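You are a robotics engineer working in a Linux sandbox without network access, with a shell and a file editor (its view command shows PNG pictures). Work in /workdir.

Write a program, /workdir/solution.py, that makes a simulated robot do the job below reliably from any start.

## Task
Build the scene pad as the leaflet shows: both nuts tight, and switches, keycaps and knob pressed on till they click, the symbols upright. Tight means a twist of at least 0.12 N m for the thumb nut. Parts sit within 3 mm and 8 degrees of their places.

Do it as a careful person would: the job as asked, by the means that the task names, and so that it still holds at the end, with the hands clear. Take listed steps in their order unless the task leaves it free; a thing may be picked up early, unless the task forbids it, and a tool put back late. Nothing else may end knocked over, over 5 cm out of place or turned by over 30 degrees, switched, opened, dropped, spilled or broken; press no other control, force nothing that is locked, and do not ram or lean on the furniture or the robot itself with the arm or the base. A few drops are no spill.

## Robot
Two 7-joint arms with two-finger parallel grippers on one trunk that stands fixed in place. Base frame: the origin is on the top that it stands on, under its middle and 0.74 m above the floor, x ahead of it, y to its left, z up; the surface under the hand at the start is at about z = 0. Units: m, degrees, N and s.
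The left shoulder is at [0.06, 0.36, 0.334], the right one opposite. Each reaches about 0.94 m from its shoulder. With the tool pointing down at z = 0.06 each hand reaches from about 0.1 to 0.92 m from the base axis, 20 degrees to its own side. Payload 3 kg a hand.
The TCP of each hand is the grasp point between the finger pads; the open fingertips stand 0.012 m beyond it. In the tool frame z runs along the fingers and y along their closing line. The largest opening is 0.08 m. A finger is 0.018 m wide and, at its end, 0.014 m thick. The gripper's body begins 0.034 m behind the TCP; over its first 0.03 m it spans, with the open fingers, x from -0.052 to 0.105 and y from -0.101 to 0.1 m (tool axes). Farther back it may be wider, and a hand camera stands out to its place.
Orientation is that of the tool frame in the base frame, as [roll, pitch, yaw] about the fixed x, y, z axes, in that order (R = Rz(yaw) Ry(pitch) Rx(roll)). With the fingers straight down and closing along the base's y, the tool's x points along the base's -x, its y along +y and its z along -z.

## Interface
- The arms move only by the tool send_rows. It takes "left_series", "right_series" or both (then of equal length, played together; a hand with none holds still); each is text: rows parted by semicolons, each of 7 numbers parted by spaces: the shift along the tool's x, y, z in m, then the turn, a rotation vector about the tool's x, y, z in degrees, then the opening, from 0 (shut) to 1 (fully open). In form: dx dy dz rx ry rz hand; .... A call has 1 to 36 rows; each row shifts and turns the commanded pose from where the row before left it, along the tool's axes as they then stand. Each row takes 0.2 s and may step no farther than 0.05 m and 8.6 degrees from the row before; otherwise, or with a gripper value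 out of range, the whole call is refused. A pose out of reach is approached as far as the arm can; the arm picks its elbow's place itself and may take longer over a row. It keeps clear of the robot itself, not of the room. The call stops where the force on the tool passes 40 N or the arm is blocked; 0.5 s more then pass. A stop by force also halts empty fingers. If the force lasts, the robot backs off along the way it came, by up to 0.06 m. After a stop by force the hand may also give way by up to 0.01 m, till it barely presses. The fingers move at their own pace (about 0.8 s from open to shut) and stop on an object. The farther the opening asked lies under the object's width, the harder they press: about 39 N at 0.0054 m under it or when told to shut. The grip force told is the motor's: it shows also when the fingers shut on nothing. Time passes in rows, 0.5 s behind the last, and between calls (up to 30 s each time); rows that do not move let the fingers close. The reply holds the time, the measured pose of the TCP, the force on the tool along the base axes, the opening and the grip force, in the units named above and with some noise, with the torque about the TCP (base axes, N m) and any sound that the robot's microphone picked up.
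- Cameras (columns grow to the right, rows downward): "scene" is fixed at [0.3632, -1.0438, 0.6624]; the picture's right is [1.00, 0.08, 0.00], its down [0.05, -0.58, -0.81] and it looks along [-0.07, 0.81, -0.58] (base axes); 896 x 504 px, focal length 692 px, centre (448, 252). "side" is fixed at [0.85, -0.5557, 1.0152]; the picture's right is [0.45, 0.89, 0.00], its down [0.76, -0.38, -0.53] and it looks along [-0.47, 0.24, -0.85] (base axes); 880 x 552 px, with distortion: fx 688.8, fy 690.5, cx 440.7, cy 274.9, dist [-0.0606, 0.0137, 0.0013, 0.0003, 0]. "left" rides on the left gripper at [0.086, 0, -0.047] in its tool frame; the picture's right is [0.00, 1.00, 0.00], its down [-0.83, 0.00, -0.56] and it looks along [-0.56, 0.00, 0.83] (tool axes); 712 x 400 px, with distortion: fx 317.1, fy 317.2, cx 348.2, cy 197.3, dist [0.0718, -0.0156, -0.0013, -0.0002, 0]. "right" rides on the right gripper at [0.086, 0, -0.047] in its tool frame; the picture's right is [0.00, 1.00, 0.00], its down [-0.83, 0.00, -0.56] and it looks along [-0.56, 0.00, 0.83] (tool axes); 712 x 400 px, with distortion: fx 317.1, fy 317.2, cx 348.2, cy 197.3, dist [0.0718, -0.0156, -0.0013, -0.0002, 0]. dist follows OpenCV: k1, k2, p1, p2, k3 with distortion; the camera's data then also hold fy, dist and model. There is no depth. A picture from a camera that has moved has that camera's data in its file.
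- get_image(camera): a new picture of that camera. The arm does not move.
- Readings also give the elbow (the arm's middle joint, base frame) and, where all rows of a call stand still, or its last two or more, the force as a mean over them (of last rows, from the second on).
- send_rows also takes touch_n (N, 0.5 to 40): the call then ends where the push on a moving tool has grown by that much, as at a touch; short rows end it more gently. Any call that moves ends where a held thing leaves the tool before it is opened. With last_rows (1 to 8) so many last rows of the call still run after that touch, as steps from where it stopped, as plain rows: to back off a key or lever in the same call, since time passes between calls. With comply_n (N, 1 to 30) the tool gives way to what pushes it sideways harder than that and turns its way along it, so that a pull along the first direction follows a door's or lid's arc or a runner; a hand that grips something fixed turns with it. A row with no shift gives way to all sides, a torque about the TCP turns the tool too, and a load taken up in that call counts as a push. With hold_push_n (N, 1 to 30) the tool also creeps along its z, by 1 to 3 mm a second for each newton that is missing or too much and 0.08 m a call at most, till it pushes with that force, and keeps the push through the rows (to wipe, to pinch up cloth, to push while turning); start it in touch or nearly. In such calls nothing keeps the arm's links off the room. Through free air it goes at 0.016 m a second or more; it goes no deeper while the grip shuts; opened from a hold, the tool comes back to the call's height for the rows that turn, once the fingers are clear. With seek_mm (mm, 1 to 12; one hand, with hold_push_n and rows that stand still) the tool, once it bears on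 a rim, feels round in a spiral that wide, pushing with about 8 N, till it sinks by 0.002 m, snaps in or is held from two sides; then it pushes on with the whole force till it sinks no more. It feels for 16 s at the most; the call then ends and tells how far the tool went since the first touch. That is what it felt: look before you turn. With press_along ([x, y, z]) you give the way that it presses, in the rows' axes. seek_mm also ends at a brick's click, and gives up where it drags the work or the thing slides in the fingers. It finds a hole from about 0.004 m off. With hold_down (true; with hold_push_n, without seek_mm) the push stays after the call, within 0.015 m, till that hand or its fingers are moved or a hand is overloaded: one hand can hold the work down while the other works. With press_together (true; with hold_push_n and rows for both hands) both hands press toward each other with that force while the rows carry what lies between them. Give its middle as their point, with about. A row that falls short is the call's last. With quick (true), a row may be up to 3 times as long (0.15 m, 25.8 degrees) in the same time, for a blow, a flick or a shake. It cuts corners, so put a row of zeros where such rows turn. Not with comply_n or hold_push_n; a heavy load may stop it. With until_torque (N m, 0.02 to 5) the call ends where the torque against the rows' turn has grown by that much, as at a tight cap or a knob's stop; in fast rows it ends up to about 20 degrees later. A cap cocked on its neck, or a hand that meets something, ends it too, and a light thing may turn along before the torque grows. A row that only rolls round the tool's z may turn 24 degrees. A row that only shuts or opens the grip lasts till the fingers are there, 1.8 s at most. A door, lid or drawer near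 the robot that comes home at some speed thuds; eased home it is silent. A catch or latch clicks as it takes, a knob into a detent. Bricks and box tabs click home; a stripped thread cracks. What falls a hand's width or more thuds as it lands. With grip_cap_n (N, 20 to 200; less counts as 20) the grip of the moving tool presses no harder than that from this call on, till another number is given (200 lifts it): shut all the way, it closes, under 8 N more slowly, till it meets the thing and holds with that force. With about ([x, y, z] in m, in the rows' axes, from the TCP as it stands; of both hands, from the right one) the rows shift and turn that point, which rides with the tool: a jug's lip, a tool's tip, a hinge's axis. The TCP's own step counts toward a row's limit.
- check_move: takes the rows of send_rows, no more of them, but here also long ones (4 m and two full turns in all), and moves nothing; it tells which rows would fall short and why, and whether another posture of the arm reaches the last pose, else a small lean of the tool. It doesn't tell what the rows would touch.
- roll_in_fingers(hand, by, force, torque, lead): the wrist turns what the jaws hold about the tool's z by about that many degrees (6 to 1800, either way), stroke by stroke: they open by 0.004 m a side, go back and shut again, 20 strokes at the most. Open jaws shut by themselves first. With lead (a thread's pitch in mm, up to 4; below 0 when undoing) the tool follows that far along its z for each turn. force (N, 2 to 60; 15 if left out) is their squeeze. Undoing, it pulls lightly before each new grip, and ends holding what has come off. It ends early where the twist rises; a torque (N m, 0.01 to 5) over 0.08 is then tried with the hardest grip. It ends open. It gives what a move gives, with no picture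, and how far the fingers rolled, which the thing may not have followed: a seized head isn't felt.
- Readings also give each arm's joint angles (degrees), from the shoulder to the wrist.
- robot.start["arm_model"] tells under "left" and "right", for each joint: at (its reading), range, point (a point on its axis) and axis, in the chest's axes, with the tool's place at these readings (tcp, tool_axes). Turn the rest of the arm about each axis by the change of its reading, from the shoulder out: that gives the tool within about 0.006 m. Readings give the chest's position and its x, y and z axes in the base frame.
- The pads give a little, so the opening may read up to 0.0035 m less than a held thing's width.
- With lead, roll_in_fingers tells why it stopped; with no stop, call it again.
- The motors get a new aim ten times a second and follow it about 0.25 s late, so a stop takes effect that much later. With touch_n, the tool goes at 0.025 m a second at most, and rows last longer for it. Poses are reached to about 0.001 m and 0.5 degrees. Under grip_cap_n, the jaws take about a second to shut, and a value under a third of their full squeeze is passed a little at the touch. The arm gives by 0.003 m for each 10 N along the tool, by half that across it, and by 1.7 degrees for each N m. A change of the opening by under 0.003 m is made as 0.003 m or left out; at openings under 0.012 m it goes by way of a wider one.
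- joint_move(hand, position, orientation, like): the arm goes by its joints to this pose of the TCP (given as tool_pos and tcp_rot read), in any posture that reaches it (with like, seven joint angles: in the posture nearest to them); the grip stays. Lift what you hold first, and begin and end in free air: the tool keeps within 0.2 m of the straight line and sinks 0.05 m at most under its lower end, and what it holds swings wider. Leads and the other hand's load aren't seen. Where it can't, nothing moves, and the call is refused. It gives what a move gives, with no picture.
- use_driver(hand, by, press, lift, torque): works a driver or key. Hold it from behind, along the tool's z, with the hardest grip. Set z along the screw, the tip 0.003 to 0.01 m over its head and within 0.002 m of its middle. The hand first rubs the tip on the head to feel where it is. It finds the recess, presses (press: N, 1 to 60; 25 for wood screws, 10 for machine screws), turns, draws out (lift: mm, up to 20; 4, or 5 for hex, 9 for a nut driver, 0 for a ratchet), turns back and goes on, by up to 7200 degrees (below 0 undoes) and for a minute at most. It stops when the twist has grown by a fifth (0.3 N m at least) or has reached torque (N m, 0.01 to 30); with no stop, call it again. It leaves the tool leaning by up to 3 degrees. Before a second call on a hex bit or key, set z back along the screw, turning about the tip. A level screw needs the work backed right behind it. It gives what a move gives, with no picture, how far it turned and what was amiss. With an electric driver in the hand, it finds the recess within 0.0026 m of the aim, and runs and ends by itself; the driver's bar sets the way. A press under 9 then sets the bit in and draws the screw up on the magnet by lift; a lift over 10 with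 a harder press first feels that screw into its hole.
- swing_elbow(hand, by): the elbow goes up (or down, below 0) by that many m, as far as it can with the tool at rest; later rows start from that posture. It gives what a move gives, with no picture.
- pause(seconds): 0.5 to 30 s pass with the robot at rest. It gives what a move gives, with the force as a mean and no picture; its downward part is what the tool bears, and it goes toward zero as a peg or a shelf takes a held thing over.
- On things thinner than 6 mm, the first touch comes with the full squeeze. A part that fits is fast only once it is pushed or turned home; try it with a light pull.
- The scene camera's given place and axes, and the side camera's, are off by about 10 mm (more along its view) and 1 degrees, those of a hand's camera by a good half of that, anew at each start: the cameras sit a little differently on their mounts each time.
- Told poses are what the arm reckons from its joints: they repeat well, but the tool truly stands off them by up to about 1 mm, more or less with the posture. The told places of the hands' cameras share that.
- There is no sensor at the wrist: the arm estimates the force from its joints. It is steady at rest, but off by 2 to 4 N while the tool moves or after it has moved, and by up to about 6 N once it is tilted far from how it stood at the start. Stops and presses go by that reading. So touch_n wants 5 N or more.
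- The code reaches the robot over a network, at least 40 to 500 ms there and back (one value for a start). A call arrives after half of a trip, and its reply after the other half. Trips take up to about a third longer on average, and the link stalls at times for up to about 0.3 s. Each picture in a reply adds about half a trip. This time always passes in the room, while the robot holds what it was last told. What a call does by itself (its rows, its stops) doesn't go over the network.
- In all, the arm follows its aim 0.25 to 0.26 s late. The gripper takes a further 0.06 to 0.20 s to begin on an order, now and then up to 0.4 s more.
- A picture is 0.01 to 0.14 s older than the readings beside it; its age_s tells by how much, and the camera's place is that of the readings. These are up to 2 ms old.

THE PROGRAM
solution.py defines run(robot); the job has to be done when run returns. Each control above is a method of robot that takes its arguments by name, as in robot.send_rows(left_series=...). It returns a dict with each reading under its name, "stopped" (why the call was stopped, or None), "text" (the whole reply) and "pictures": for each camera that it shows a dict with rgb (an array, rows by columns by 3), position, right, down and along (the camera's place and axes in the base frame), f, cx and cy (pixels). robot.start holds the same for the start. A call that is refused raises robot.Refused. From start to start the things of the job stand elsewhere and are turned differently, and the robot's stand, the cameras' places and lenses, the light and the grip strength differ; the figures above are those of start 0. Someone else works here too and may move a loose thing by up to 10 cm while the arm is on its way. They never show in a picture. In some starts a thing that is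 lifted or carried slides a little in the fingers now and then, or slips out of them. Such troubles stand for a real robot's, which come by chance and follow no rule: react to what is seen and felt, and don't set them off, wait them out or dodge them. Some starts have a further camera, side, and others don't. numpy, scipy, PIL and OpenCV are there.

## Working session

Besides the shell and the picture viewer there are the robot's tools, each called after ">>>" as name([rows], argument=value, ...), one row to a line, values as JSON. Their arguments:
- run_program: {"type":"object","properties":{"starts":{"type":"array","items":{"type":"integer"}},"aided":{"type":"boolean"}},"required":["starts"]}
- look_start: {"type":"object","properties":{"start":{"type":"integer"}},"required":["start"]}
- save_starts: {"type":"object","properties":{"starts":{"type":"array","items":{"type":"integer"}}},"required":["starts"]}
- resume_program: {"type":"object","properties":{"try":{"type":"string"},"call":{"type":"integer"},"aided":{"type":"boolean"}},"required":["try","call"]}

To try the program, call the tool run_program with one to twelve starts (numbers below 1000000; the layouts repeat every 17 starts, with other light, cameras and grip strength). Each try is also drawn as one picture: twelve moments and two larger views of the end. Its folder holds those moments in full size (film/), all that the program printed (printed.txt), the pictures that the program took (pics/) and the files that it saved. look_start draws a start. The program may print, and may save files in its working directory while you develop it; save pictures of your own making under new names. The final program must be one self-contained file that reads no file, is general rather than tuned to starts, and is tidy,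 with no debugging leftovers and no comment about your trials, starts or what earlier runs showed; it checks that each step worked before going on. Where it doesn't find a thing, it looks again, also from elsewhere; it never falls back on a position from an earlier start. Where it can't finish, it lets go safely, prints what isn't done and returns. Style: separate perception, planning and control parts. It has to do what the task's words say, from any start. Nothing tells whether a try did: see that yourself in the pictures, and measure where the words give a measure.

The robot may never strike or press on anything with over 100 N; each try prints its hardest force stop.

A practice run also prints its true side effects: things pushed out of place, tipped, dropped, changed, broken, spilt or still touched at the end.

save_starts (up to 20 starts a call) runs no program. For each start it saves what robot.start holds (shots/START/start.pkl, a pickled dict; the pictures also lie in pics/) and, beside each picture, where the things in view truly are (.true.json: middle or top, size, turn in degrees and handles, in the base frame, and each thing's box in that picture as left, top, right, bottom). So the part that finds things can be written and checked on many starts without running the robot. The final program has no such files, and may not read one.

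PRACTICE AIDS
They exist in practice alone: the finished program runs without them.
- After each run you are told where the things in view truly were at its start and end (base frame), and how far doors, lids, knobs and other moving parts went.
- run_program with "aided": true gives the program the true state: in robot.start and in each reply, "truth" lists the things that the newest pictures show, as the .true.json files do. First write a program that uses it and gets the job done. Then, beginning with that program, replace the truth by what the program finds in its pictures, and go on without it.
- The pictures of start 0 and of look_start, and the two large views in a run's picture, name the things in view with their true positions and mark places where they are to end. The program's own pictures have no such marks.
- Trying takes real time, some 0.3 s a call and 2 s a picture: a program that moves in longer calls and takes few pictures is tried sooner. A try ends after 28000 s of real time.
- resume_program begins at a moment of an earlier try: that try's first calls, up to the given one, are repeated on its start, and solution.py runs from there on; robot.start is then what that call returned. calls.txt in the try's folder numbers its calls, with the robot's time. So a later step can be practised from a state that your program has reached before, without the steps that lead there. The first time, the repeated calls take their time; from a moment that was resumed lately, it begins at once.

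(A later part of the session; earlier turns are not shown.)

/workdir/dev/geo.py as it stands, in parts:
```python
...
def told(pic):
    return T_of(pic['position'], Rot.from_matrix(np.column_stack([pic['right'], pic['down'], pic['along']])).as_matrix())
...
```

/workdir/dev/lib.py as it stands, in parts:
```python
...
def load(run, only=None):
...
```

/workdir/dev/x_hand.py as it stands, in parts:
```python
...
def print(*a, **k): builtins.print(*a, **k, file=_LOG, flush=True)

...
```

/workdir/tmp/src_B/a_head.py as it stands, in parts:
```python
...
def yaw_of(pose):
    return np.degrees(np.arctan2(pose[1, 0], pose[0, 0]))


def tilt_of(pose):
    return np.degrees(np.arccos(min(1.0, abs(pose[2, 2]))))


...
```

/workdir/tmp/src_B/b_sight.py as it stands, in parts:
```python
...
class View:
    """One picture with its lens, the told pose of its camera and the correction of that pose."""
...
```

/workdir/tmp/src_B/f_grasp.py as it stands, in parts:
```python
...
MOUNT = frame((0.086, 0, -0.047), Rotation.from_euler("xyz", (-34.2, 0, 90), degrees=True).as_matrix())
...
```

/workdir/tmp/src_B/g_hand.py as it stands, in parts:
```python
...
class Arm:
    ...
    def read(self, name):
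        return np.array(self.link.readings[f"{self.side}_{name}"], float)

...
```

View /workdir/tmp/v.png

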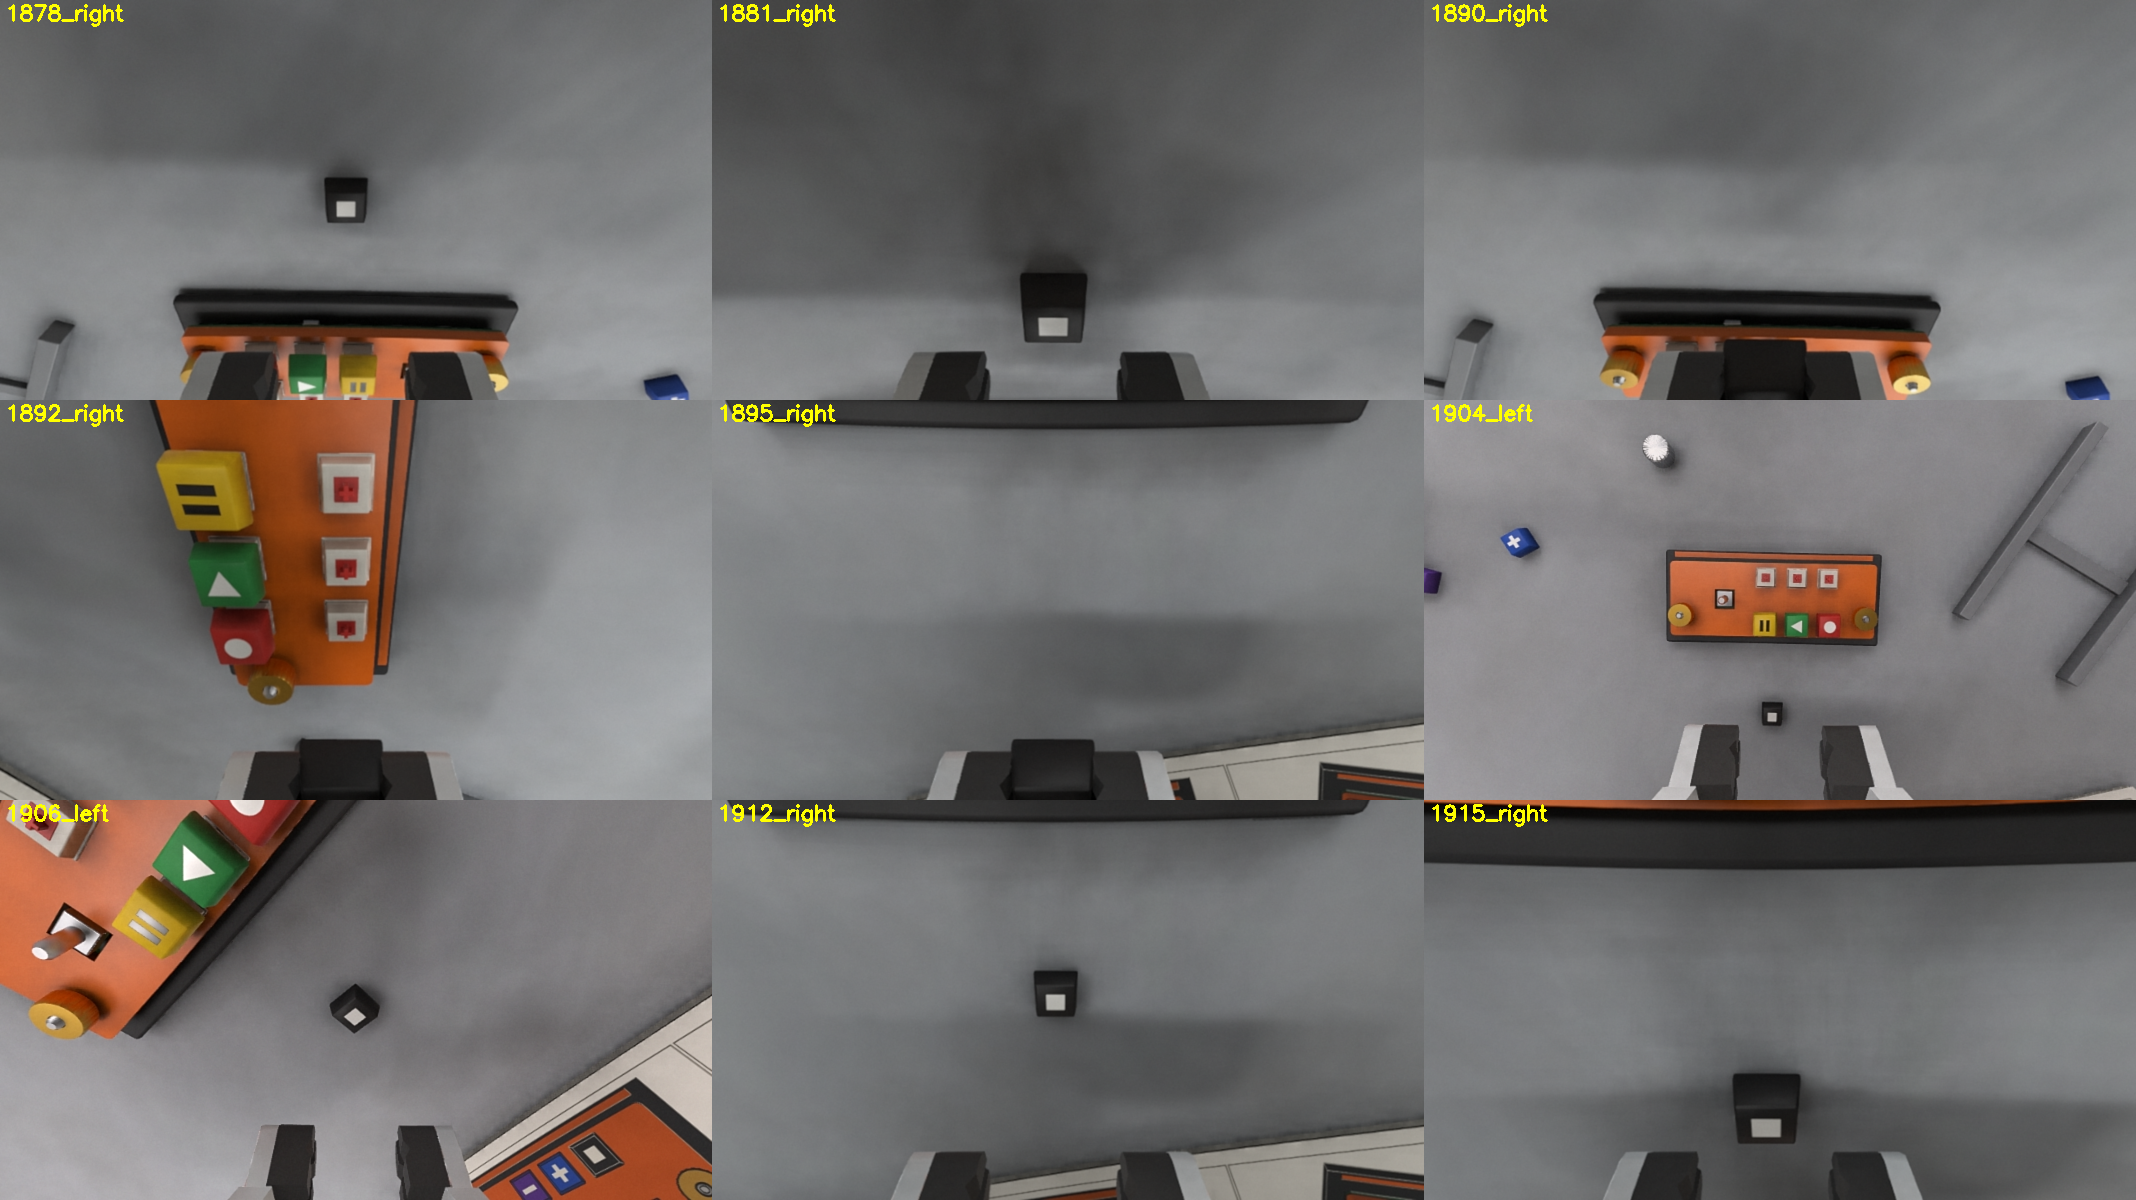

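```bash
cd /workdir; for r in runs/053_* ; do echo "$r sol $(stat -c %y $r/solution.py | cut -c12-19) firstpic $(ls -l --time-style=+%T -tr $r/pics | sed -n 2p | awk '{print $6}') lastpic $(ls -l --time-style=+%T -t $r/pics | sed -n 2p | awk '{print $6}') film $(stat -c %y $r/film.png | cut -c12-19)"; done; for r in runs/052_* ; do echo "$r $(stat -c %y $r/solution.py | cut -c12-19) $(stat -c %y $r/log.txt | cut -c12-19) $(stat -c %y $r/film.png | cut -c12-19)"; done; ls -d runs/0* | sed 's/_start.*//' | uniq -c | tail -22 | while read n b; do echo "$b n=$n $(stat -c %y $(ls -d ${b}_*|head -1)/film.png 2>/dev/null| cut -c6-19)"; done
```

```text
runs/053_start119 sol 22:12:55 firstpic 00:00:00 lastpic 00:00:00 film 00:00:00
runs/053_start120 sol 22:15:07 firstpic 00:00:00 lastpic 00:00:00 film 00:00:00
runs/053_start121 sol 22:15:06 firstpic 00:00:00 lastpic 00:00:00 film 00:00:00
runs/053_start122 sol 22:14:55 firstpic 00:00:00 lastpic 00:00:00 film 00:00:00
runs/053_start124 sol 22:13:57 firstpic 00:00:00 lastpic 00:00:00 film 00:00:00
runs/053_start126 sol 22:12:57 firstpic 00:00:00 lastpic 00:00:00 film 00:00:00
runs/053_start128 sol 22:13:49 firstpic 00:00:00 lastpic 00:00:00 film 00:00:00
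runs/053_start130 sol 22:12:54 firstpic 00:00:00 lastpic 00:00:00 film 00:00:00
runs/053_start131 sol 22:13:51 firstpic 00:00:00 lastpic 00:00:00 film 00:00:00
runs/053_start132 sol 22:12:47 firstpic 00:00:00 lastpic 00:00:00 film 00:00:00
runs/053_start133 sol 22:15:02 firstpic 00:00:00 lastpic 00:00:00 film 00:00:00
runs/053_start134 sol 22:13:57 firstpic 00:00:00 lastpic 00:00:00 film 00:00:00
runs/052_start102 19:44:36 21:37:30 00:00:00
runs/052_start104 19:44:42 21:58:35 00:00:00
runs/052_start105 19:45:46 21:32:24 00:00:00
runs/052_start106 19:45:39 21:54:39 00:00:00
runs/052_start108 19:45:14 21:49:32 00:00:00
runs/052_start110 19:45:11 21:39:57 00:00:00
runs/052_start111 19:44:42 21:50:29 00:00:00
runs/052_start112 19:45:43 21:27:57 00:00:00
runs/052_start115 19:45:17 21:28:30 00:00:00
runs/052_start116 19:45:48 21:48:17 00:00:00
runs/052_start117 19:45:11 21:32:48 00:00:00
runs/052_start118 19:44:43 21:48:51 00:00:00
runs/030 n=1 01-01 00:00:00
runs/031 n=4 01-01 00:00:00
runs/032 n=4 01-01 00:00:00
runs/033 n=6 01-01 00:00:00
runs/034 n=1 01-01 00:00:00
runs/035 n=1 01-01 00:00:00
runs/036 n=1 01-01 00:00:00
runs/037 n=4 01-01 00:00:00
runs/038 n=12 01-01 00:00:00
runs/039 n=8 01-01 00:00:00
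runs/040 n=4 01-01 00:00:00
runs/041 n=12 01-01 00:00:00
runs/043 n=10 01-01 00:00:00
runs/044 n=10 01-01 00:00:00
runs/045 n=1 01-01 00:00:00
runs/046 n=12 01-01 00:00:00
runs/047 n=12 01-01 00:00:00
runs/048 n=12 01-01 00:00:00
runs/049 n=1 
runs/051 n=12 01-01 00:00:00
runs/052 n=12 01-01 00:00:00
runs/053 n=12 01-01 00:00:00
```

```bash
cd /workdir; cat > tmp/t26.py <<'EOF'
exec(open('/workdir/dev/lib.py').read())
import json,os
R='/workdir/runs/053_start128/pics/'
names=sorted((f[:-4] for f in os.listdir(R) if f.endswith('png')),key=lambda n:int(n.split('_')[0]))
for n in names[-112:]:
    p=json.load(open(R+n+'.json')); p['rgb']=np.zeros((4,4,3)); v=View(p); T=v.told@inv(MOUNT)
    print(n[:-3],np.round(T[:3,3]*1e3).astype(int).tolist(),round(yaw_of(T)),round(tilt_of(T)),end=' | ')
EOF
python tmp/t26.py
```

```text
955_l [246, -17, 188] 135 29 | 957_l [159, -2, 218] 0 0 | 959_l [426, 130, 218] 90 0 | 961_l [412, 302, 218] 45 0 | 965_l [-148, 78, 218] -180 0 | 971_ri [173, 211, 218] -45 0 | 976_l [170, -216, 217] 45 0 | 979_l [270, -378, 82] 45 14 | 987_ri [287, -414, 85] 161 30 | 990_ri [261, -404, 34] 161 30 | 1001_ri [286, -413, 85] 161 30 | 1003_ri [361, -1, 84] 178 30 | 1010_ri [321, 0, 85] -180 0 | 1013_ri [325, 0, 85] 177 0 | 1016_ri [324, -1, 32] 177 0 | 1026_ri [323, 0, 85] 177 0 | 1028_ri [322, 0, 85] 177 0 | 1035_ri [321, -1, 86] -180 0 | 1038_ri [323, -1, 85] 178 0 | 1041_ri [322, -1, 31] 178 0 | 1051_ri [322, -1, 85] 176 0 | 1053_ri [327, -1, 85] 178 2 | 1060_ri [321, -1, 86] 180 0 | 1063_ri [325, -1, 85] 179 0 | 1066_ri [323, -1, 31] 178 0 | 1075_ri [323, -1, 85] 178 0 | 1077_ri [323, 0, 85] 178 0 | 1084_ri [321, 0, 85] 180 0 | 1087_ri [324, 0, 85] 179 0 | 1090_ri [323, -1, 31] 178 0 | 1099_ri [322, 0, 86] 177 0 | 1101_ri [323, 0, 86] 177 0 | 1108_ri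 [321, 0, 85] -180 0 | 1111_ri [325, 0, 85] 177 0 | 1114_ri [323, 0, 31] 177 0 | 1124_ri [323, 0, 85] 177 0 | 1126_ri [324, -2, 85] 177 0 | 1133_ri [321, 0, 86] -180 0 | 1136_ri [324, 0, 85] 178 0 | 1139_ri [323, 0, 30] 178 0 | 1148_ri [322, 0, 85] 177 0 | 1150_ri [324, 0, 85] 177 0 | 1157_ri [321, 0, 85] 180 0 | 1160_ri [324, 1, 85] 178 0 | 1163_ri [324, 0, 31] 177 0 | 1172_ri [322, 0, 85] 178 0 | 1174_ri [323, 0, 85] 177 0 | 1181_ri [320, 0, 85] 180 0 | 1184_ri [323, 0, 85] 178 0 | 1187_ri [322, 0, 31] 178 0 | 1197_ri [321, 0, 85] 179 0 | 1199_ri [323, 0, 86] 177 0 | 1206_ri [320, 0, 85] 180 0 | 1209_ri [323, 0, 85] 178 0 | 1212_ri [323, -1, 31] 178 0 | 1222_ri [321, 0, 86] 177 0 | 1224_ri [323, -1, 85] 177 0 | 1231_ri [321, -1, 85] 180 0 | 1234_ri [324, -1, 85] 178 0 | 1237_ri [323, -1, 31] 178 0 | 1246_ri [322, -1, 85] 177 0 | 1248_ri [329, -1, 85] 177 2 | 1255_ri [322, 0, 86] 180 0 | 1258_ri [326, -1, 85] 178 0 | 1261_ri [326, -1, 31] 178 0 | 1270_ri [325, -1, 86] 179 0 | 1273_ri [324, -1, 85] 178 0 | 1280_ri [321, 1, 85] 180 0 | 1283_ri [324, 0, 85] 178 0 | 1286_ri [323, -1, 30] 178 0 | 1295_ri [322, 0, 85] 177 0 | 1297_ri [323, 0, 85] 177 0 | 1304_ri [320, 0, 85] -180 0 | 1307_ri [323, 0, 85] 178 0 | 1310_ri [323, -1, 31] 178 0 | 1320_ri [322, -1, 85] 177 0 | 1322_ri [322, 0, 85] 177 0 | 1329_ri [320, -1, 85] 180 0 | 1332_ri [323, -1, 85] 178 0 | 1335_ri [323, -1, 31] 178 0 | 1344_ri [322, 0, 85] 179 0 | 1346_ri [323, 0, 85] 178 0 | 1354_ri [321, 0, 85] 180 0 | 1357_ri [323, 0, 85] 178 0 | 1360_ri [323, -1, 32] 177 0 | 1369_ri [322, 0, 85] 178 0 | 1371_ri [323, 0, 86] 177 0 | 1380_l [246, -17, 188] 135 29 | 1382_l [322, 2, 85] 135 0 | 1385_l [322, -1, 85] 177 0 | 1388_l [322, 0, 31] 178 0 | 1397_l [322, 0, 85] 177 0 | 1399_l [322, 1, 85] 177 0 | 1406_l [320, 1, 85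] 180 0 | 1409_l [323, 1, 85] 178 0 | 1412_l [322, 0, 31] 178 0 | 1421_l [322, 0, 85] 177 0 | 1423_l [323, 0, 86] 177 0 | 1430_l [320, 0, 85] -180 0 | 1434_l [323, 0, 85] -92 0 | 1437_l [322, 1, 31] -92 0 | 1446_l [321, 0, 85] -93 0 | 1448_l [210, 0, 86] 87 0 | 1452_l [208, 0, 49] 87 0 | 1466_l [225, -26, 188] 90 29 | 1468_l [164, -72, 86] 90 0 | 1471_l [154, -73, 86] 30 0 | 1474_l [153, -73, 35] 30 0 | 1484_l [153, -73, 85] 30 0 | 1486_l [225, -33, 85] 88 1 | 1490_l [224, -33, 58] 88 1 | 1494_l [225, -34, 58] 88 0 | 
```

```bash
cd /workdir; cmp solution.py tmp/clean_B.py && echo same; diff -r src tmp/src_B && echo srcsame; wc -l src/*.py; nproc; cat tmp/t25.py
```

```text
same
srcsame
   127 src/a_head.py
   269 src/b_sight.py
   202 src/c_shapes.py
   252 src/c_spot.py
   235 src/c_watch.py
   113 src/d_kin.py
   198 src/e_room.py
   282 src/f_grasp.py
   252 src/g_hand.py
   612 src/h_job.py
  2542 total
2
exec(open('/workdir/dev/lib.py').read())
import json,os
R='/workdir/runs/053_start134/pics/'
names=sorted((f[:-4] for f in os.listdir(R) if f.endswith('png')),key=lambda n:int(n.split('_')[0]))
def view(n):
    p=json.load(open(R+n+'.json')); p['rgb']=cv2.imread(R+n+'.png')[...,::-1]; return View(p)
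if __name__=='__main__':
  ims=[]
  for n in names[-12:-3]:
    v=view(n); im=v.rgb.astype(np.uint8).copy(); cv2.putText(im,n,(5,20),0,0.7,(255,255,0),2); ims.append(im)
    print(n,fmt(v.told@inv(MOUNT)))
  contact_sheet(ims,'/workdir/tmp/v.png',3)
```

```bash
cd /workdir; cat src/h_job.py
```

```text
# ======================================================================================================
# The job
# ======================================================================================================

PATIENCE = 1200                                             # seconds for one part
THREAD_PITCH = 0.8 * MM
ROW_MARGIN = 5.5 * MM                                       # how far the fingers can open between the rows of keys
NUDGES = np.array([(0, 0), (-1, 0), (1, 0), (0, 1), (0, -1), (-2, 0), (2, 0), (-1, 1), (-1, -1), (1, 1), (1, -1),
                   (-2, 1.5), (-2, -1.5), (-3, 0), (3, 0), (0, 2), (0, -2), (2, 1.5), (2, -1.5)])


def nudges_for(kind):
    """Offsets of the tool at which to try a part in turn. The slanting camera sees the small seats a little too near."""
    step, parallax = (0.5, 0) if kind.name in SHEET_COLOURS else (0.7, 1.2) if kind is KNOB else (0.5, 0.45)
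    return (step * NUDGES - (parallax, 0)) * MM


class Job:
    def __init__(self, robot):
        self.link = Link(robot)
        self.room = Room([Arm(self.link, side) for side in SIDES])
        self.arm = self.room.arms[0]                        # the one at work; the other waits on its perch
        self.calibrated = []
        self.dice = np.random.default_rng(0)
        self.survey = []                                    # the first views of the table, each with its arm
        self.bench = self.planner = self.portrait = None
        self.setbacks, self.deadline = 0, np.inf

    @property
    def arms(self):
        """The arms that can be used, the one at work first; only that one while it holds something."""
        return [self.arm] if self.arm.kind else sorted(self.calibrated, key=lambda arm: arm is not self.arm)

    # ---- getting about -------------------------------------------------------------------------------

    def lift_clear(self):
        """Draws the hand back along its fingers, or straight up if the arm can't follow that."""
        arm, clear = self.arm, hovering(self.arm.kind, self.arm.aim)
        with suppress(NoWay):
            if clear[2, 3] > arm.aim[2, 3] + 5 * MM:
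                arm.move(clear, 0.015)
        if arm.aim[2, 3] < HOVER - 0.01:
            arm.rise(HOVER - arm.aim[2, 3], 0.015)

    def park(self):
        self.lift_clear()
        self.arm.travel(self.room, PERCH, self.dice)

    def go(self, arm, q):
        if arm is not self.arm:
            self.park()
            self.arm = arm
        self.lift_clear()
        arm.travel(self.room, q, self.dice)

    def go_over(self, arm, kind, tool):
        self.room.clutter = None
        q, _ = self.room.posture(arm, hovering(kind, tool), tool, arm.load)
        if q is None:
            raise NoWay(f"the place of the {kind.name} is out of reach")
        self.go(arm, q)

    # ---- looking -------------------------------------------------------------------------------------

    def picture(self, arm):
        """A view with the held part, the robot and the leaflet marked as hiding the rest."""
        view = arm.look()
        if arm.kind:
            self.watch_hold(view)
            view.hide(box_corners(view.tool @ arm.held, arm.kind.size, MM))
        view.hide_balls(self.room.in_the_way(arm, arm.q), 2 * MM)
        if self.bench:
            view.hide(leaflet_corners(self.bench.leaflet), 5)
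        return view

    def look(self):
        view = self.picture(self.arm)
        self.bench.note(view)
        return view

    def look_at(self, point, distance, leans=ANY_WAY):
        if self.link.time > self.deadline:
            raise Hopeless("one part takes too long")
        for _ in range(3):
            outlook = self.planner.outlook(self.arms, point, distance, leans)
            if not outlook:
                return None
            with suppress(NoWay):
                self.go(*outlook)
                return self.look()

    def get_bearings(self):
        """Finds the leaflet and the base from high up."""
        for arm in self.room.arms:
            if arm.pose[2, 3] < 0.4:
                arm.draw_in()
        self.room.fence_in(0.02 + 0.04 * self.setbacks)
        for roll in (0, 50, -50, 0):
            for arm in sorted(self.room.arms, key=lambda arm: -arm.pose[0, 3]):
                arm.travel(self.room, PERCH + roll * np.eye(7)[6], self.dice)
            self.survey += [(arm, self.picture(arm)) for arm in self.room.arms]
            leaflet, base = find_leaflet_and_base([view for _, view in self.survey])
            if leaflet is not None and base is not None:
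                break
        else:
            raise Setback("the base or the leaflet wasn't found")
        for arm in self.room.arms:
            arm.travel(self.room, PERCH, self.dice)
        self.room.furnish(leaflet, base[:3, 1])
        self.bench = Bench(leaflet, base)
        self.planner = Planner(self.room, self.bench, self.dice)
        for _, view in self.survey:
            self.bench.note_sheets(view.without(leaflet_corners(leaflet)))

    def calibrate(self, arm):
        """Learns from the bare base how the camera sits on the hand."""
        views, mounts = [], []
        for q in self.planner.calibration_postures(arm):
            self.go(arm, q)
            views.append(self.picture(arm))
            mounts.append(place_of(inv(arm.told_pose) @ views[-1].told))
            if len(views) == 1 and not self.bench.track_pad(views, wide=True):
                raise Setback("the base wasn't seen again")
        found = camera_fix_and_base(views, level(*place_of(self.bench.pad)[:2], 0, yaw_of(self.bench.pad)))
        if found is None:
            raise Setback(f"the views of the {arm.side} camera don't agree")
        arm.camera_fix, self.bench.pad = found
        arm.mount, arm.reading_fix = frame(np.mean(mounts[:4], 0), MOUNT[:3, :3]), np.eye(4)
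        with suppress(NoWay):
            self.feel_deck(arm)
        for view in views + [view for owner, view in self.survey if owner is arm]:
            view.fix = arm.camera_fix
        self.bench.leaflet = fit_leaflet([view for _, view in self.survey], self.bench.leaflet)
        self.room.furnish(self.bench.leaflet, self.bench.pad[:3, 1])
        for view in views:
            self.bench.note(view)
        self.calibrated.append(arm)

    def feel_deck(self, arm):
        """Touches the base, and so learns how high over the fingertips the camera is."""
        touching = self.planner.easiest(arm, [self.bench.pad @ level(0, 0, DECK_Z, yaw) @ TIPS_TO_TOOL for yaw in (0, 180)])
        self.go_over(arm, NUT, touching)
        arm.grip(0)
        arm.move(raised(touching, 8 * MM), 0.02)
        if arm.touch(touching[2, 3] - 6 * MM):
            arm.table_z = tips_of(arm.pose)[2] - DECK_Z
            view = self.picture(arm)
            base = settle(base_edges, [view], self.bench.pad, (3 * MM, 3 * MM, 3 * MM, 0.2, 0.2, 1), (12, 8, 5, 3, 2, 1.5))
            error = (inv(base.pose) @ view.tool @ shift(z=FINGERTIP))[2, 3] - DECK_Z
            if base.support > 0.5 and abs(error) < 2.5 * MM:
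                arm.camera_fix = inv(MOUNT) @ shift(z=-error) @ MOUNT @ arm.camera_fix
        self.lift_clear()
        arm.grip(0.04)

    def examine(self, kind, lead):
        """From close looks at the lead: the kind, or the one that stands for it as it has fallen, and its pose; or None."""
        found, margin = None, 0.0
        for leans in (ANY_WAY, FROM_ABOVE):
            view = self.look_at(place_of(lead), 0.24 if kind.name in SHEET_COLOURS else 0.16, leans)
            if not view:
                break
            leads = [pose for pose in self.bench.leads(kind, unlikely=True) if apart(pose, lead) < 0.03]
            lead, view = min(leads, key=partial(apart, lead), default=lead), view.before_robot()
            lies = self.bench.other_lies(kind, lead)
            for lie in [kind] + lies:
                sighting = discover(lie, view, lead)
                if sighting.support - lie.sure > margin:
                    found, margin = (lie, self.bench.as_laid(lie, sighting.pose)), sighting.support - lie.sure
                if lie is kind and margin > 0.2:
                    break
            if margin > 0.12 or not lies:
                break
        return found

    def find(self, kind):
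        """How and where a loose part of this kind lies; searches the table outward from the pad if none is known."""
        for doubted in (self.bench.false_leads(), [], []):
            while True:
                leads = [lead for lead in self.bench.leads(kind, unlikely=not len(self.bench.unseen))
                         if all(apart(lead, other) > 0.015 for other in doubted)]
                if leads:
                    found = self.examine(kind, leads[0])
                    if found:
                        return found
                    doubted.append(leads[0])
                elif len(self.bench.unseen):
                    self.look_at(self.bench.next_to_search(), 0.32)
                else:
                    break
            lump = self.bench.lump(kind)
            self.bench.missed(kind)
            if lump is not None:
                return lump_of(kind), lump
        raise Hopeless(f"no {kind.name} was found")

    def see_again(self, kind, part):
        view = self.look().before_robot()
        if kind.edges is None:
            return part
        sighting = locate(kind, view, part)
        if kind.marks is None:                              # a fallen part shows badly from the side
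            return sighting.pose if sighting.support > kind.sure and kind.name != "knob" else part
        if sighting.support < (0.55 if apart(sighting.pose, part) < 1.5 * MM else 0.85) * kind.sure:
            self.bench.letdowns.append(part)
            raise Setback(f"the {kind.name} isn't where it was")
        return sighting.pose

    def watch_hold(self, view):
        """Measures the held part in the fingers, where it may have slid down."""
        arm, kind, held = self.arm, self.arm.kind, view.tool @ self.arm.held
        sheet = kind.name in SHEET_COLOURS
        if kind.marks is None or not sheet and tilt_of(arm.held) > 8:    # there is no telling from such a view
            return
        sighting = recognise(kind, view, held, (2 * MM, 2 * MM, MM, 2, 2, 2) if sheet else (MM, MM, 0.2 * MM, 0.2, 0.2, 1))
        if sighting.support < kind.sure + 0.13 or kind is KNOB:
            spreads = (2 * MM, 2 * MM, 2 * MM, 4, 4, 4) if sheet else (0.4 * MM, 0.4 * MM, MM, 2, 2, 2)
            slid = best(recognise(kind, view, raised(held, -depth * MM), spreads) for depth in range(-4, 14))
            if slid.support > sighting.support + (0 if sheet else 0.15):
                sighting = slid
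        arm.held_well = sighting.support > 0.85 * kind.sure
        if arm.held_well:
            arm.held = inv(view.tool) @ sighting.pose
        if kind is KNOB:                                    # the fingers centre it better than its faint edges tell
            arm.held[1, 3] = 0.0

    def watch_pad(self, earlier=()):
        """Measures the held part and the pad in a new view, which is returned."""
        view = self.picture(self.arm)
        if not self.arm.held_well:
            raise Setback(f"the {self.arm.kind.name} doesn't sit well in the fingers")
        if not self.bench.track_pad([*earlier, view]) and not self.bench.track_pad([view], wide=True):
            self.find_pad()
            raise Setback("the pad wasn't where it had been")
        return view

    def find_pad(self):
        for distance in (0.22, 0.36):
            view = self.look_at(place_of(self.bench.pad), distance)
            if view and (self.bench.track_pad([view]) or self.bench.track_pad([view], wide=True)):
                return
        raise Setback("the pad wasn't found")

    def portray_pad(self):
        """Keeps a view of the pad, against which a part that falls on it will show."""
        self.portrait = None
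        view = self.look_at(apply(self.bench.pad, (0, 0, PLATE_Z)), 0.25, FROM_ABOVE)
        if view and self.bench.track_pad([view]):
            self.portrait = Portrait(self.arm, view, self.bench.pad)

    def find_stray(self):
        """Points of the pad's frame that fill a thing which wasn't there in the portrait; or None."""
        arm, old_view, old_pad = self.portrait
        for _ in range(3):
            pad = self.bench.pad
            q, _ = self.room.posture(arm, pad @ inv(old_pad) @ old_view.tool)
            if q is None:
                break
            self.go(arm, q)
            view = self.look()
            if not self.bench.track_pad([view]):
                self.find_pad()
            elif apart(pad, self.bench.pad) < 5 * MM:
                return self.bench.stray(self.portrait, view)

    # ---- taking and putting down ---------------------------------------------------------------------

    def take(self, kind, part, plan):
        arm, sheet = plan.arm, kind.name in SHEET_COLOURS
        self.go_over(arm, kind, part @ plan.grip)
        arm.grip(opening_for(kind))
        part = self.see_again(kind, part)
        tool = part @ plan.grip
        near = backed(tool, max(0.026 if kind is BOARD else 0.018, 0.06 - (plan.grip @ MOUNT)[2, 3]))
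        if not arm.can_reach(near, raised(tool, 2 * MM), tool):
            raise NoWay(f"the {arm.side} hand can't get at the {kind.name} this way")
        arm.move(near, 0.02)
        part = self.see_again(kind, part)
        tool = part @ plan.grip
        landing = raised(tool, 3 * MM)
        arm.move(backed(landing, 0.015), 0.02)
        arm.steer(backed(landing, 0.013), 0.8 * MM)
        if tilt_of(tool) > 5:
            arm.touch(landing[2, 3], backed)
        over_table = lowest_point(plan.grip)
        arm.touch(tool[2, 3] - (0 if sheet else over_table + 4 * MM))
        error = arm.pose[2, 3] - tool[2, 3] + (0 if sheet else over_table)
        if error > 3 * MM:
            raise NoWay(f"the fingers met something at the {kind.name}")
        if not sheet:                                       # the table that was felt gives the part's true height
            part = raised(part, error)
            arm.table_z = part[2, 3]
            arm.rise(over_table + 0.3 * MM)
        self.close_on(kind, part)
        self.bench.taken(kind, part)
        arm.move(backed(raised(arm.aim, 5 * MM), 7 * MM), 4 * MM)
        self.lift_clear()
        self.picture(arm)

    def close_on(self, kind, part):
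        arm, opening = self.arm, self.arm.opening
        arm.grip(0)
        least = 8 * MM if kind.marks is None else kind.width - 5 * MM
        if not least < arm.gap < min(kind.width + 0.4 * kind.size[0], opening - MM):
            arm.grip(opening)
            raise NoWay(f"the fingers missed the {kind.name}")
        arm.kind, arm.held, arm.held_gap = kind, inv(arm.pose) @ part, arm.gap
        self.link.clicked = False
        if kind.name not in SHEET_COLOURS:
            arm.held[1, 3] = 0.0

    def release(self, kind, margin):
        self.arm.kind = None
        self.arm.grip(kind.width + margin)

    def touch_down(self):
        self.arm.touch(self.arm.pose[2, 3] - lowest_point(self.arm.pose) - 4 * MM)

    def set_down(self, goal):
        """Puts the held part on the table."""
        arm, kind = self.arm, self.arm.kind
        self.go_over(arm, kind, goal @ inv(arm.held))
        self.look()
        tool = goal @ inv(arm.held)
        if not fingers_clear(tool, opening_for(kind), self.bench.clutter()):
            raise Setback("the free spot is taken")
        arm.move(raised(tool, 0.025), 0.02)
        self.touch_down()
        excess = (arm.pose @ arm.held)[2, 3] - goal[2, 3]
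        part = raised(arm.pose @ arm.held, -excess)
        arm.held = inv(arm.pose) @ part
        if excess > (0.016 if kind.name in SHEET_COLOURS else 0.008):
            self.bench.laid_down(KNOB, part)                # the part that is most easily overlooked
            raise Setback("the spot isn't bare table")
        self.release(kind, 0.012)
        self.bench.laid_down(kind, part)
        self.lift_clear()

    def put_aside(self):
        arm = self.arm
        self.lift_clear()
        plans = self.planner.aside(arm.kind, [Plan(0, arm, inv(arm.held), None)])
        if not plans:
            raise Setback(f"there is no room to put the {arm.kind.name} down")
        self.set_down(plans[0].goal)

    def try_to_take(self, kind, part, plan):
        """Tells whether the part was taken; a way that doesn't work isn't planned again."""
        try:
            self.take(kind, part, plan)
        except NoWay as setback:
            if self.arm.kind:
                raise
            print(f"Trying another way, as {setback}.")
            self.planner.failed.append((plan.arm, part @ plan.grip))
        return self.arm.kind is not None

    def move_aside(self, kind, part, plans):
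        if self.try_to_take(kind, part, plans[0]):
            self.set_down(plans[0].goal)

    def make_room(self, part):
        """Moves the nearest loose part that can be taken away from this one."""
        for kind, lead in self.bench.neighbours(part):
            neighbour = self.examine(kind, lead)
            plans = neighbour and self.planner.out_of_corner(self.arms, *neighbour)
            if plans:
                return self.move_aside(*neighbour, plans)
        self.planner.failed.clear()
        raise Setback("a part lies out of reach")

    def drag_off(self, kind, part):
        """Draws a sheet away from the pad, with the shut fingers on its top."""
        arm, start, end = self.planner.drag(self.arms, kind, part)
        self.go_over(arm, kind, start)
        arm.grip(0)
        arm.move(raised(start, 0.02), 0.02)
        if arm.touch(start[2, 3] - 8 * MM):
            arm.wipe(inv(start) @ end, 8)
            self.bench.laid_down(kind, end @ inv(start) @ part)
        self.lift_clear()
        arm.grip(0.04)

    def pluck(self, kind, stray, attempt):
        """Takes what lies astray on the pad to a free spot."""
        options = self.planner.off_pad(self.arms, stray)
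        if not options:
            raise Setback("what lies on the pad can't be reached")
        plan, opening = options[4 * attempt % len(options)]
        arm, tool = plan.arm, self.bench.pad @ plan.grip
        self.go_over(arm, kind, tool)
        arm.grip(opening)
        arm.steer(raised(tool, 0.05 - tips_of(tool)[2]), 0.6 * MM)
        arm.touch(tool[2, 3])
        self.close_on(lump_of(kind), raised(arm.pose @ inv(TIPS_TO_TOOL), -6 * MM))
        arm.rise(0.016, 4 * MM)
        self.put_aside()

    # ---- fitting -------------------------------------------------------------------------------------

    def insert(self, seat, goal):
        """Lowers the held part into its seat as far as it goes lightly."""
        arm, sheet = self.arm, seat.kind.name in SHEET_COLOURS

        def over_seat(height):
            return raised(self.bench.pad @ goal @ inv(arm.held), height)

        self.go_over(arm, seat.kind, over_seat(0))
        if sheet:                                           # step aside, since the sheet hides the pad
            across = self.bench.pad[:3, 1]
            with suppress(NoWay):
                arm.move(frame(-0.08 * across * np.sign(across @ arm.aim[:3, 0] + 0.5)) @ arm.aim, 0.02)
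        overview = self.watch_pad()
        arm.move(hovering(seat.kind, over_seat(0)), 0.02)
        arm.move(over_seat(seat.entry + 0.015), 0.02)
        arm.move(over_seat(seat.entry + 3 * MM), 4 * MM)
        drift = np.zeros(3)
        for nudge in nudges_for(seat.kind):
            for _ in range(2):
                self.watch_pad([overview] if sheet else [])
                target, before = frame(-drift) @ over_seat(seat.entry + 3 * MM) @ shift(*nudge), arm.aim
                arm.steer(target, lever=0.1 if sheet else 0.01)
                if norm(place_of(arm.aim) - place_of(before)) < 1.5 * MM:
                    break
            start = arm.pose
            arm.touch(start[2, 3] - self.over_home(seat) - MM)
            if seat.kind is KNOB and self.over_home(seat) > seat.entered:    # it may stick in its lead-in
                arm.press(10, 3 * MM)
            if self.over_home(seat) < seat.entered:
                return
            drift = np.clip(tips_of(arm.pose) - tips_of(start), -0.5 * MM, 0.5 * MM) * [1, 1, 0]
            arm.rise(start[2, 3] - arm.pose[2, 3], 4 * MM)
        raise Setback(f"the {seat.label} didn't go in")

    def over_home(self, seat):
        """How far the held part is over its place."""
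        return (self.arm.pose @ self.arm.held)[2, 3] - self.arm.table_z - seat.pose[2, 3]

    def screw_tight(self, seat):
        """Turns the held nut down its stud till it has resisted twice, and then a little more."""
        arm, height, stops = self.arm, self.over_home(seat), 0
        home = place_of(raised(arm.pose @ arm.held, -height))

        def line_up():                                      # the hand drifts from stroke to stroke
            arm.move(raised(level(*home, yaw_of(arm.pose @ DOWN)) @ NUT.grips[0] @ TIPS_TO_TOOL, max(height, 0.0)), 2 * MM)

        if arm.held[2, 3] - FINGERTIP - NUT.grips[0][2, 3] > 1.5 * MM:
            self.release(NUT, ROW_MARGIN)
            line_up()
        arm.kind = None
        while stops < 2:
            turned, reason = arm.screw(450, THREAD_PITCH, 0.2)
            height -= THREAD_PITCH * turned / 360
            if reason and "twist" not in reason or height < -3.5 * MM:
                raise Setback(f"the {seat.label} doesn't get tight")
            stops += bool(reason)
            line_up()
        if height > 2.5 * MM:
            arm.screw(-720, -THREAD_PITCH, 0.3)
            raise Setback(f"the {seat.label} jammed on its way down")
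        arm.screw(90, THREAD_PITCH, 0.3)

    def touch_top(self, seat, height):
        """Feels with the shut fingers for the top of a part that stands in its seat, at most that far over its place."""
        arm, top = self.planner.at_seat([self.arm], seat)
        top = raised(top, arm.table_z + height - self.bench.pad[2, 3])
        if apart(arm.pose, top) > 0.01:
            self.go_over(arm, seat.kind, top)
        else:
            top = top @ turn("z", round(yaw_of(inv(top) @ arm.pose) / 180) * 180)
            arm.rise(top[2, 3] + 0.01 - arm.pose[2, 3], 5 * MM)
        arm.grip(0)
        arm.steer(raised(top, 0.007), 0.5 * MM)
        arm.touch(top[2, 3] - height - 3 * MM)
        arm.held = inv(TIPS_TO_TOOL) @ shift(z=-seat.kind.size[2])

    def press_home(self, seat):
        """Presses the part till it clicks: gently in the fingers, where it would slide, and then from above."""
        arm, height = self.arm, self.over_home(seat)
        if arm.kind:
            if seat.kind is not SWITCH:
                arm.press(24, height + MM)
            self.release(seat.kind, ROW_MARGIN)
            if not self.link.clicked:
                self.touch_top(seat, height)
        if not self.link.clicked:
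            arm.press(37, 0.012)
        if not self.link.clicked:
            raise Setback(f"the {seat.label} didn't click")

    def fasten(self, seat):
        """Makes the part that stands in its seat fast, and lets go of it."""
        if seat.kind.name in SHEET_COLOURS:
            self.arm.press(9, 0.02)
            if self.over_home(seat) > 2.2 * MM:
                raise Setback(f"the {seat.label} doesn't lie flat")
            self.release(seat.kind, 0.012)
        elif seat.kind is NUT:
            try:
                self.screw_tight(seat)
            finally:
                self.release(NUT, ROW_MARGIN)
        else:
            self.press_home(seat)

    def clear_pad(self, seat):
        """Takes off what has fallen on the pad. Tells whether the part is found standing in its seat instead."""
        for attempt in range(6):
            stray = self.find_stray()
            if stray is None:
                return False
            if not attempt and norm(stray.mean(0)[:2] - seat.pose[:2, 3]) < 5 * MM:
                self.touch_top(seat, seat.entry + 3 * MM)
                if -1.5 * MM < self.over_home(seat) < seat.entered and self.setbacks % 3:
                    return True
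            else:
                with suppress(NoWay):
                    self.pluck(seat.kind, stray, attempt + self.setbacks - 1)
                self.recover()
        raise Setback("a part lies astray on the pad")

    def fetch(self, seat):
        """Takes a part for the seat, by way of a free spot if it lies awkwardly. Returns its goal in the pad."""
        for attempt in range(16):
            kind, part = self.find(seat.kind)
            upright = kind is seat.kind
            direct = self.planner.to_seat(self.arms, part, seat) if upright else []
            cost = direct[0].cost if direct else np.inf
            detours = [] if upright else self.planner.rolls(self.arms, kind, part)
            if not detours and cost > EASY + 20 * attempt:
                detours = self.planner.out_of_corner(self.arms, kind, part)
            if detours and detours[0].cost < cost - 15:
                self.move_aside(kind, part, detours)
            elif direct:
                fair = [plan for plan in direct if plan.cost < cost + 40]
                plan = fair[self.setbacks % len(fair)]
                if self.try_to_take(kind, part, plan):
                    return plan.goal
            elif kind.name in SHEET_COLOURS and self.bench.at_pad(part):
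                self.drag_off(kind, part)
            else:
                self.make_room(part)
        raise Setback(f"the {seat.kind.name} couldn't be taken")

    def mount(self, seat):
        if seat.kind.name in SMALL_KINDS and not self.setbacks:
            self.portray_pad()
        if not (self.setbacks and self.portrait and self.clear_pad(seat)):
            self.insert(seat, self.fetch(seat))
        self.fasten(seat)
        self.bench.mounted.append(seat)

    # ---- the whole -----------------------------------------------------------------------------------

    def recover(self):
        """Empties the fingers; a part that has clicked home stays there."""
        if self.arm.kind and self.link.clicked:
            self.release(self.arm.kind, ROW_MARGIN)
        elif self.arm.kind:
            self.put_aside()
        self.lift_clear()

    def let_go(self):
        """Lowers what couldn't be put aside onto whatever is under it."""
        if self.arm.kind:
            self.touch_down()
            self.release(self.arm.kind, 0.012)

    def persist(self, action, *arguments, tries=10):
        """Tries again after each setback, with empty fingers."""
        for self.setbacks in range(tries):
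            try:
                if self.setbacks:
                    self.recover()
                return action(*arguments)
            except (Setback, ValueError) as setback:        # the latter from a view that no fit can be made in
                print(f"Setback: {setback}.")
                if isinstance(setback, Dropped):
                    self.bench.dropped(setback.kind, setback.place)
                if isinstance(setback, Hopeless):
                    raise
        raise Hopeless("trying again doesn't help")

    def build(self):
        self.persist(self.get_bearings, tries=3)
        for arm in self.room.arms:
            with suppress(Setback):
                self.persist(self.calibrate, arm, tries=3)
        if not self.calibrated:
            raise Setback("no camera could be calibrated")
        for seat in SEATS:
            self.deadline = self.link.time + PATIENCE
            self.persist(self.mount, seat)

    def finish(self):
        """Puts down what is still held, takes the hands away and tells what isn't done."""
        for action in (self.recover, self.let_go, self.park) if self.bench else ():
            with suppress(Setback):
                self.persist(action, tries=3)
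        missing = [seat.label for seat in SEATS if not self.bench or seat not in self.bench.mounted]
        print(f"Not done: {', '.join(missing)}." if missing else "The scene pad is built.")


def run(robot):
    job = Job(robot)
    try:
        job.build()
    except Setback as setback:
        print(f"Giving up: {setback}.")
    finally:
        job.finish()
```

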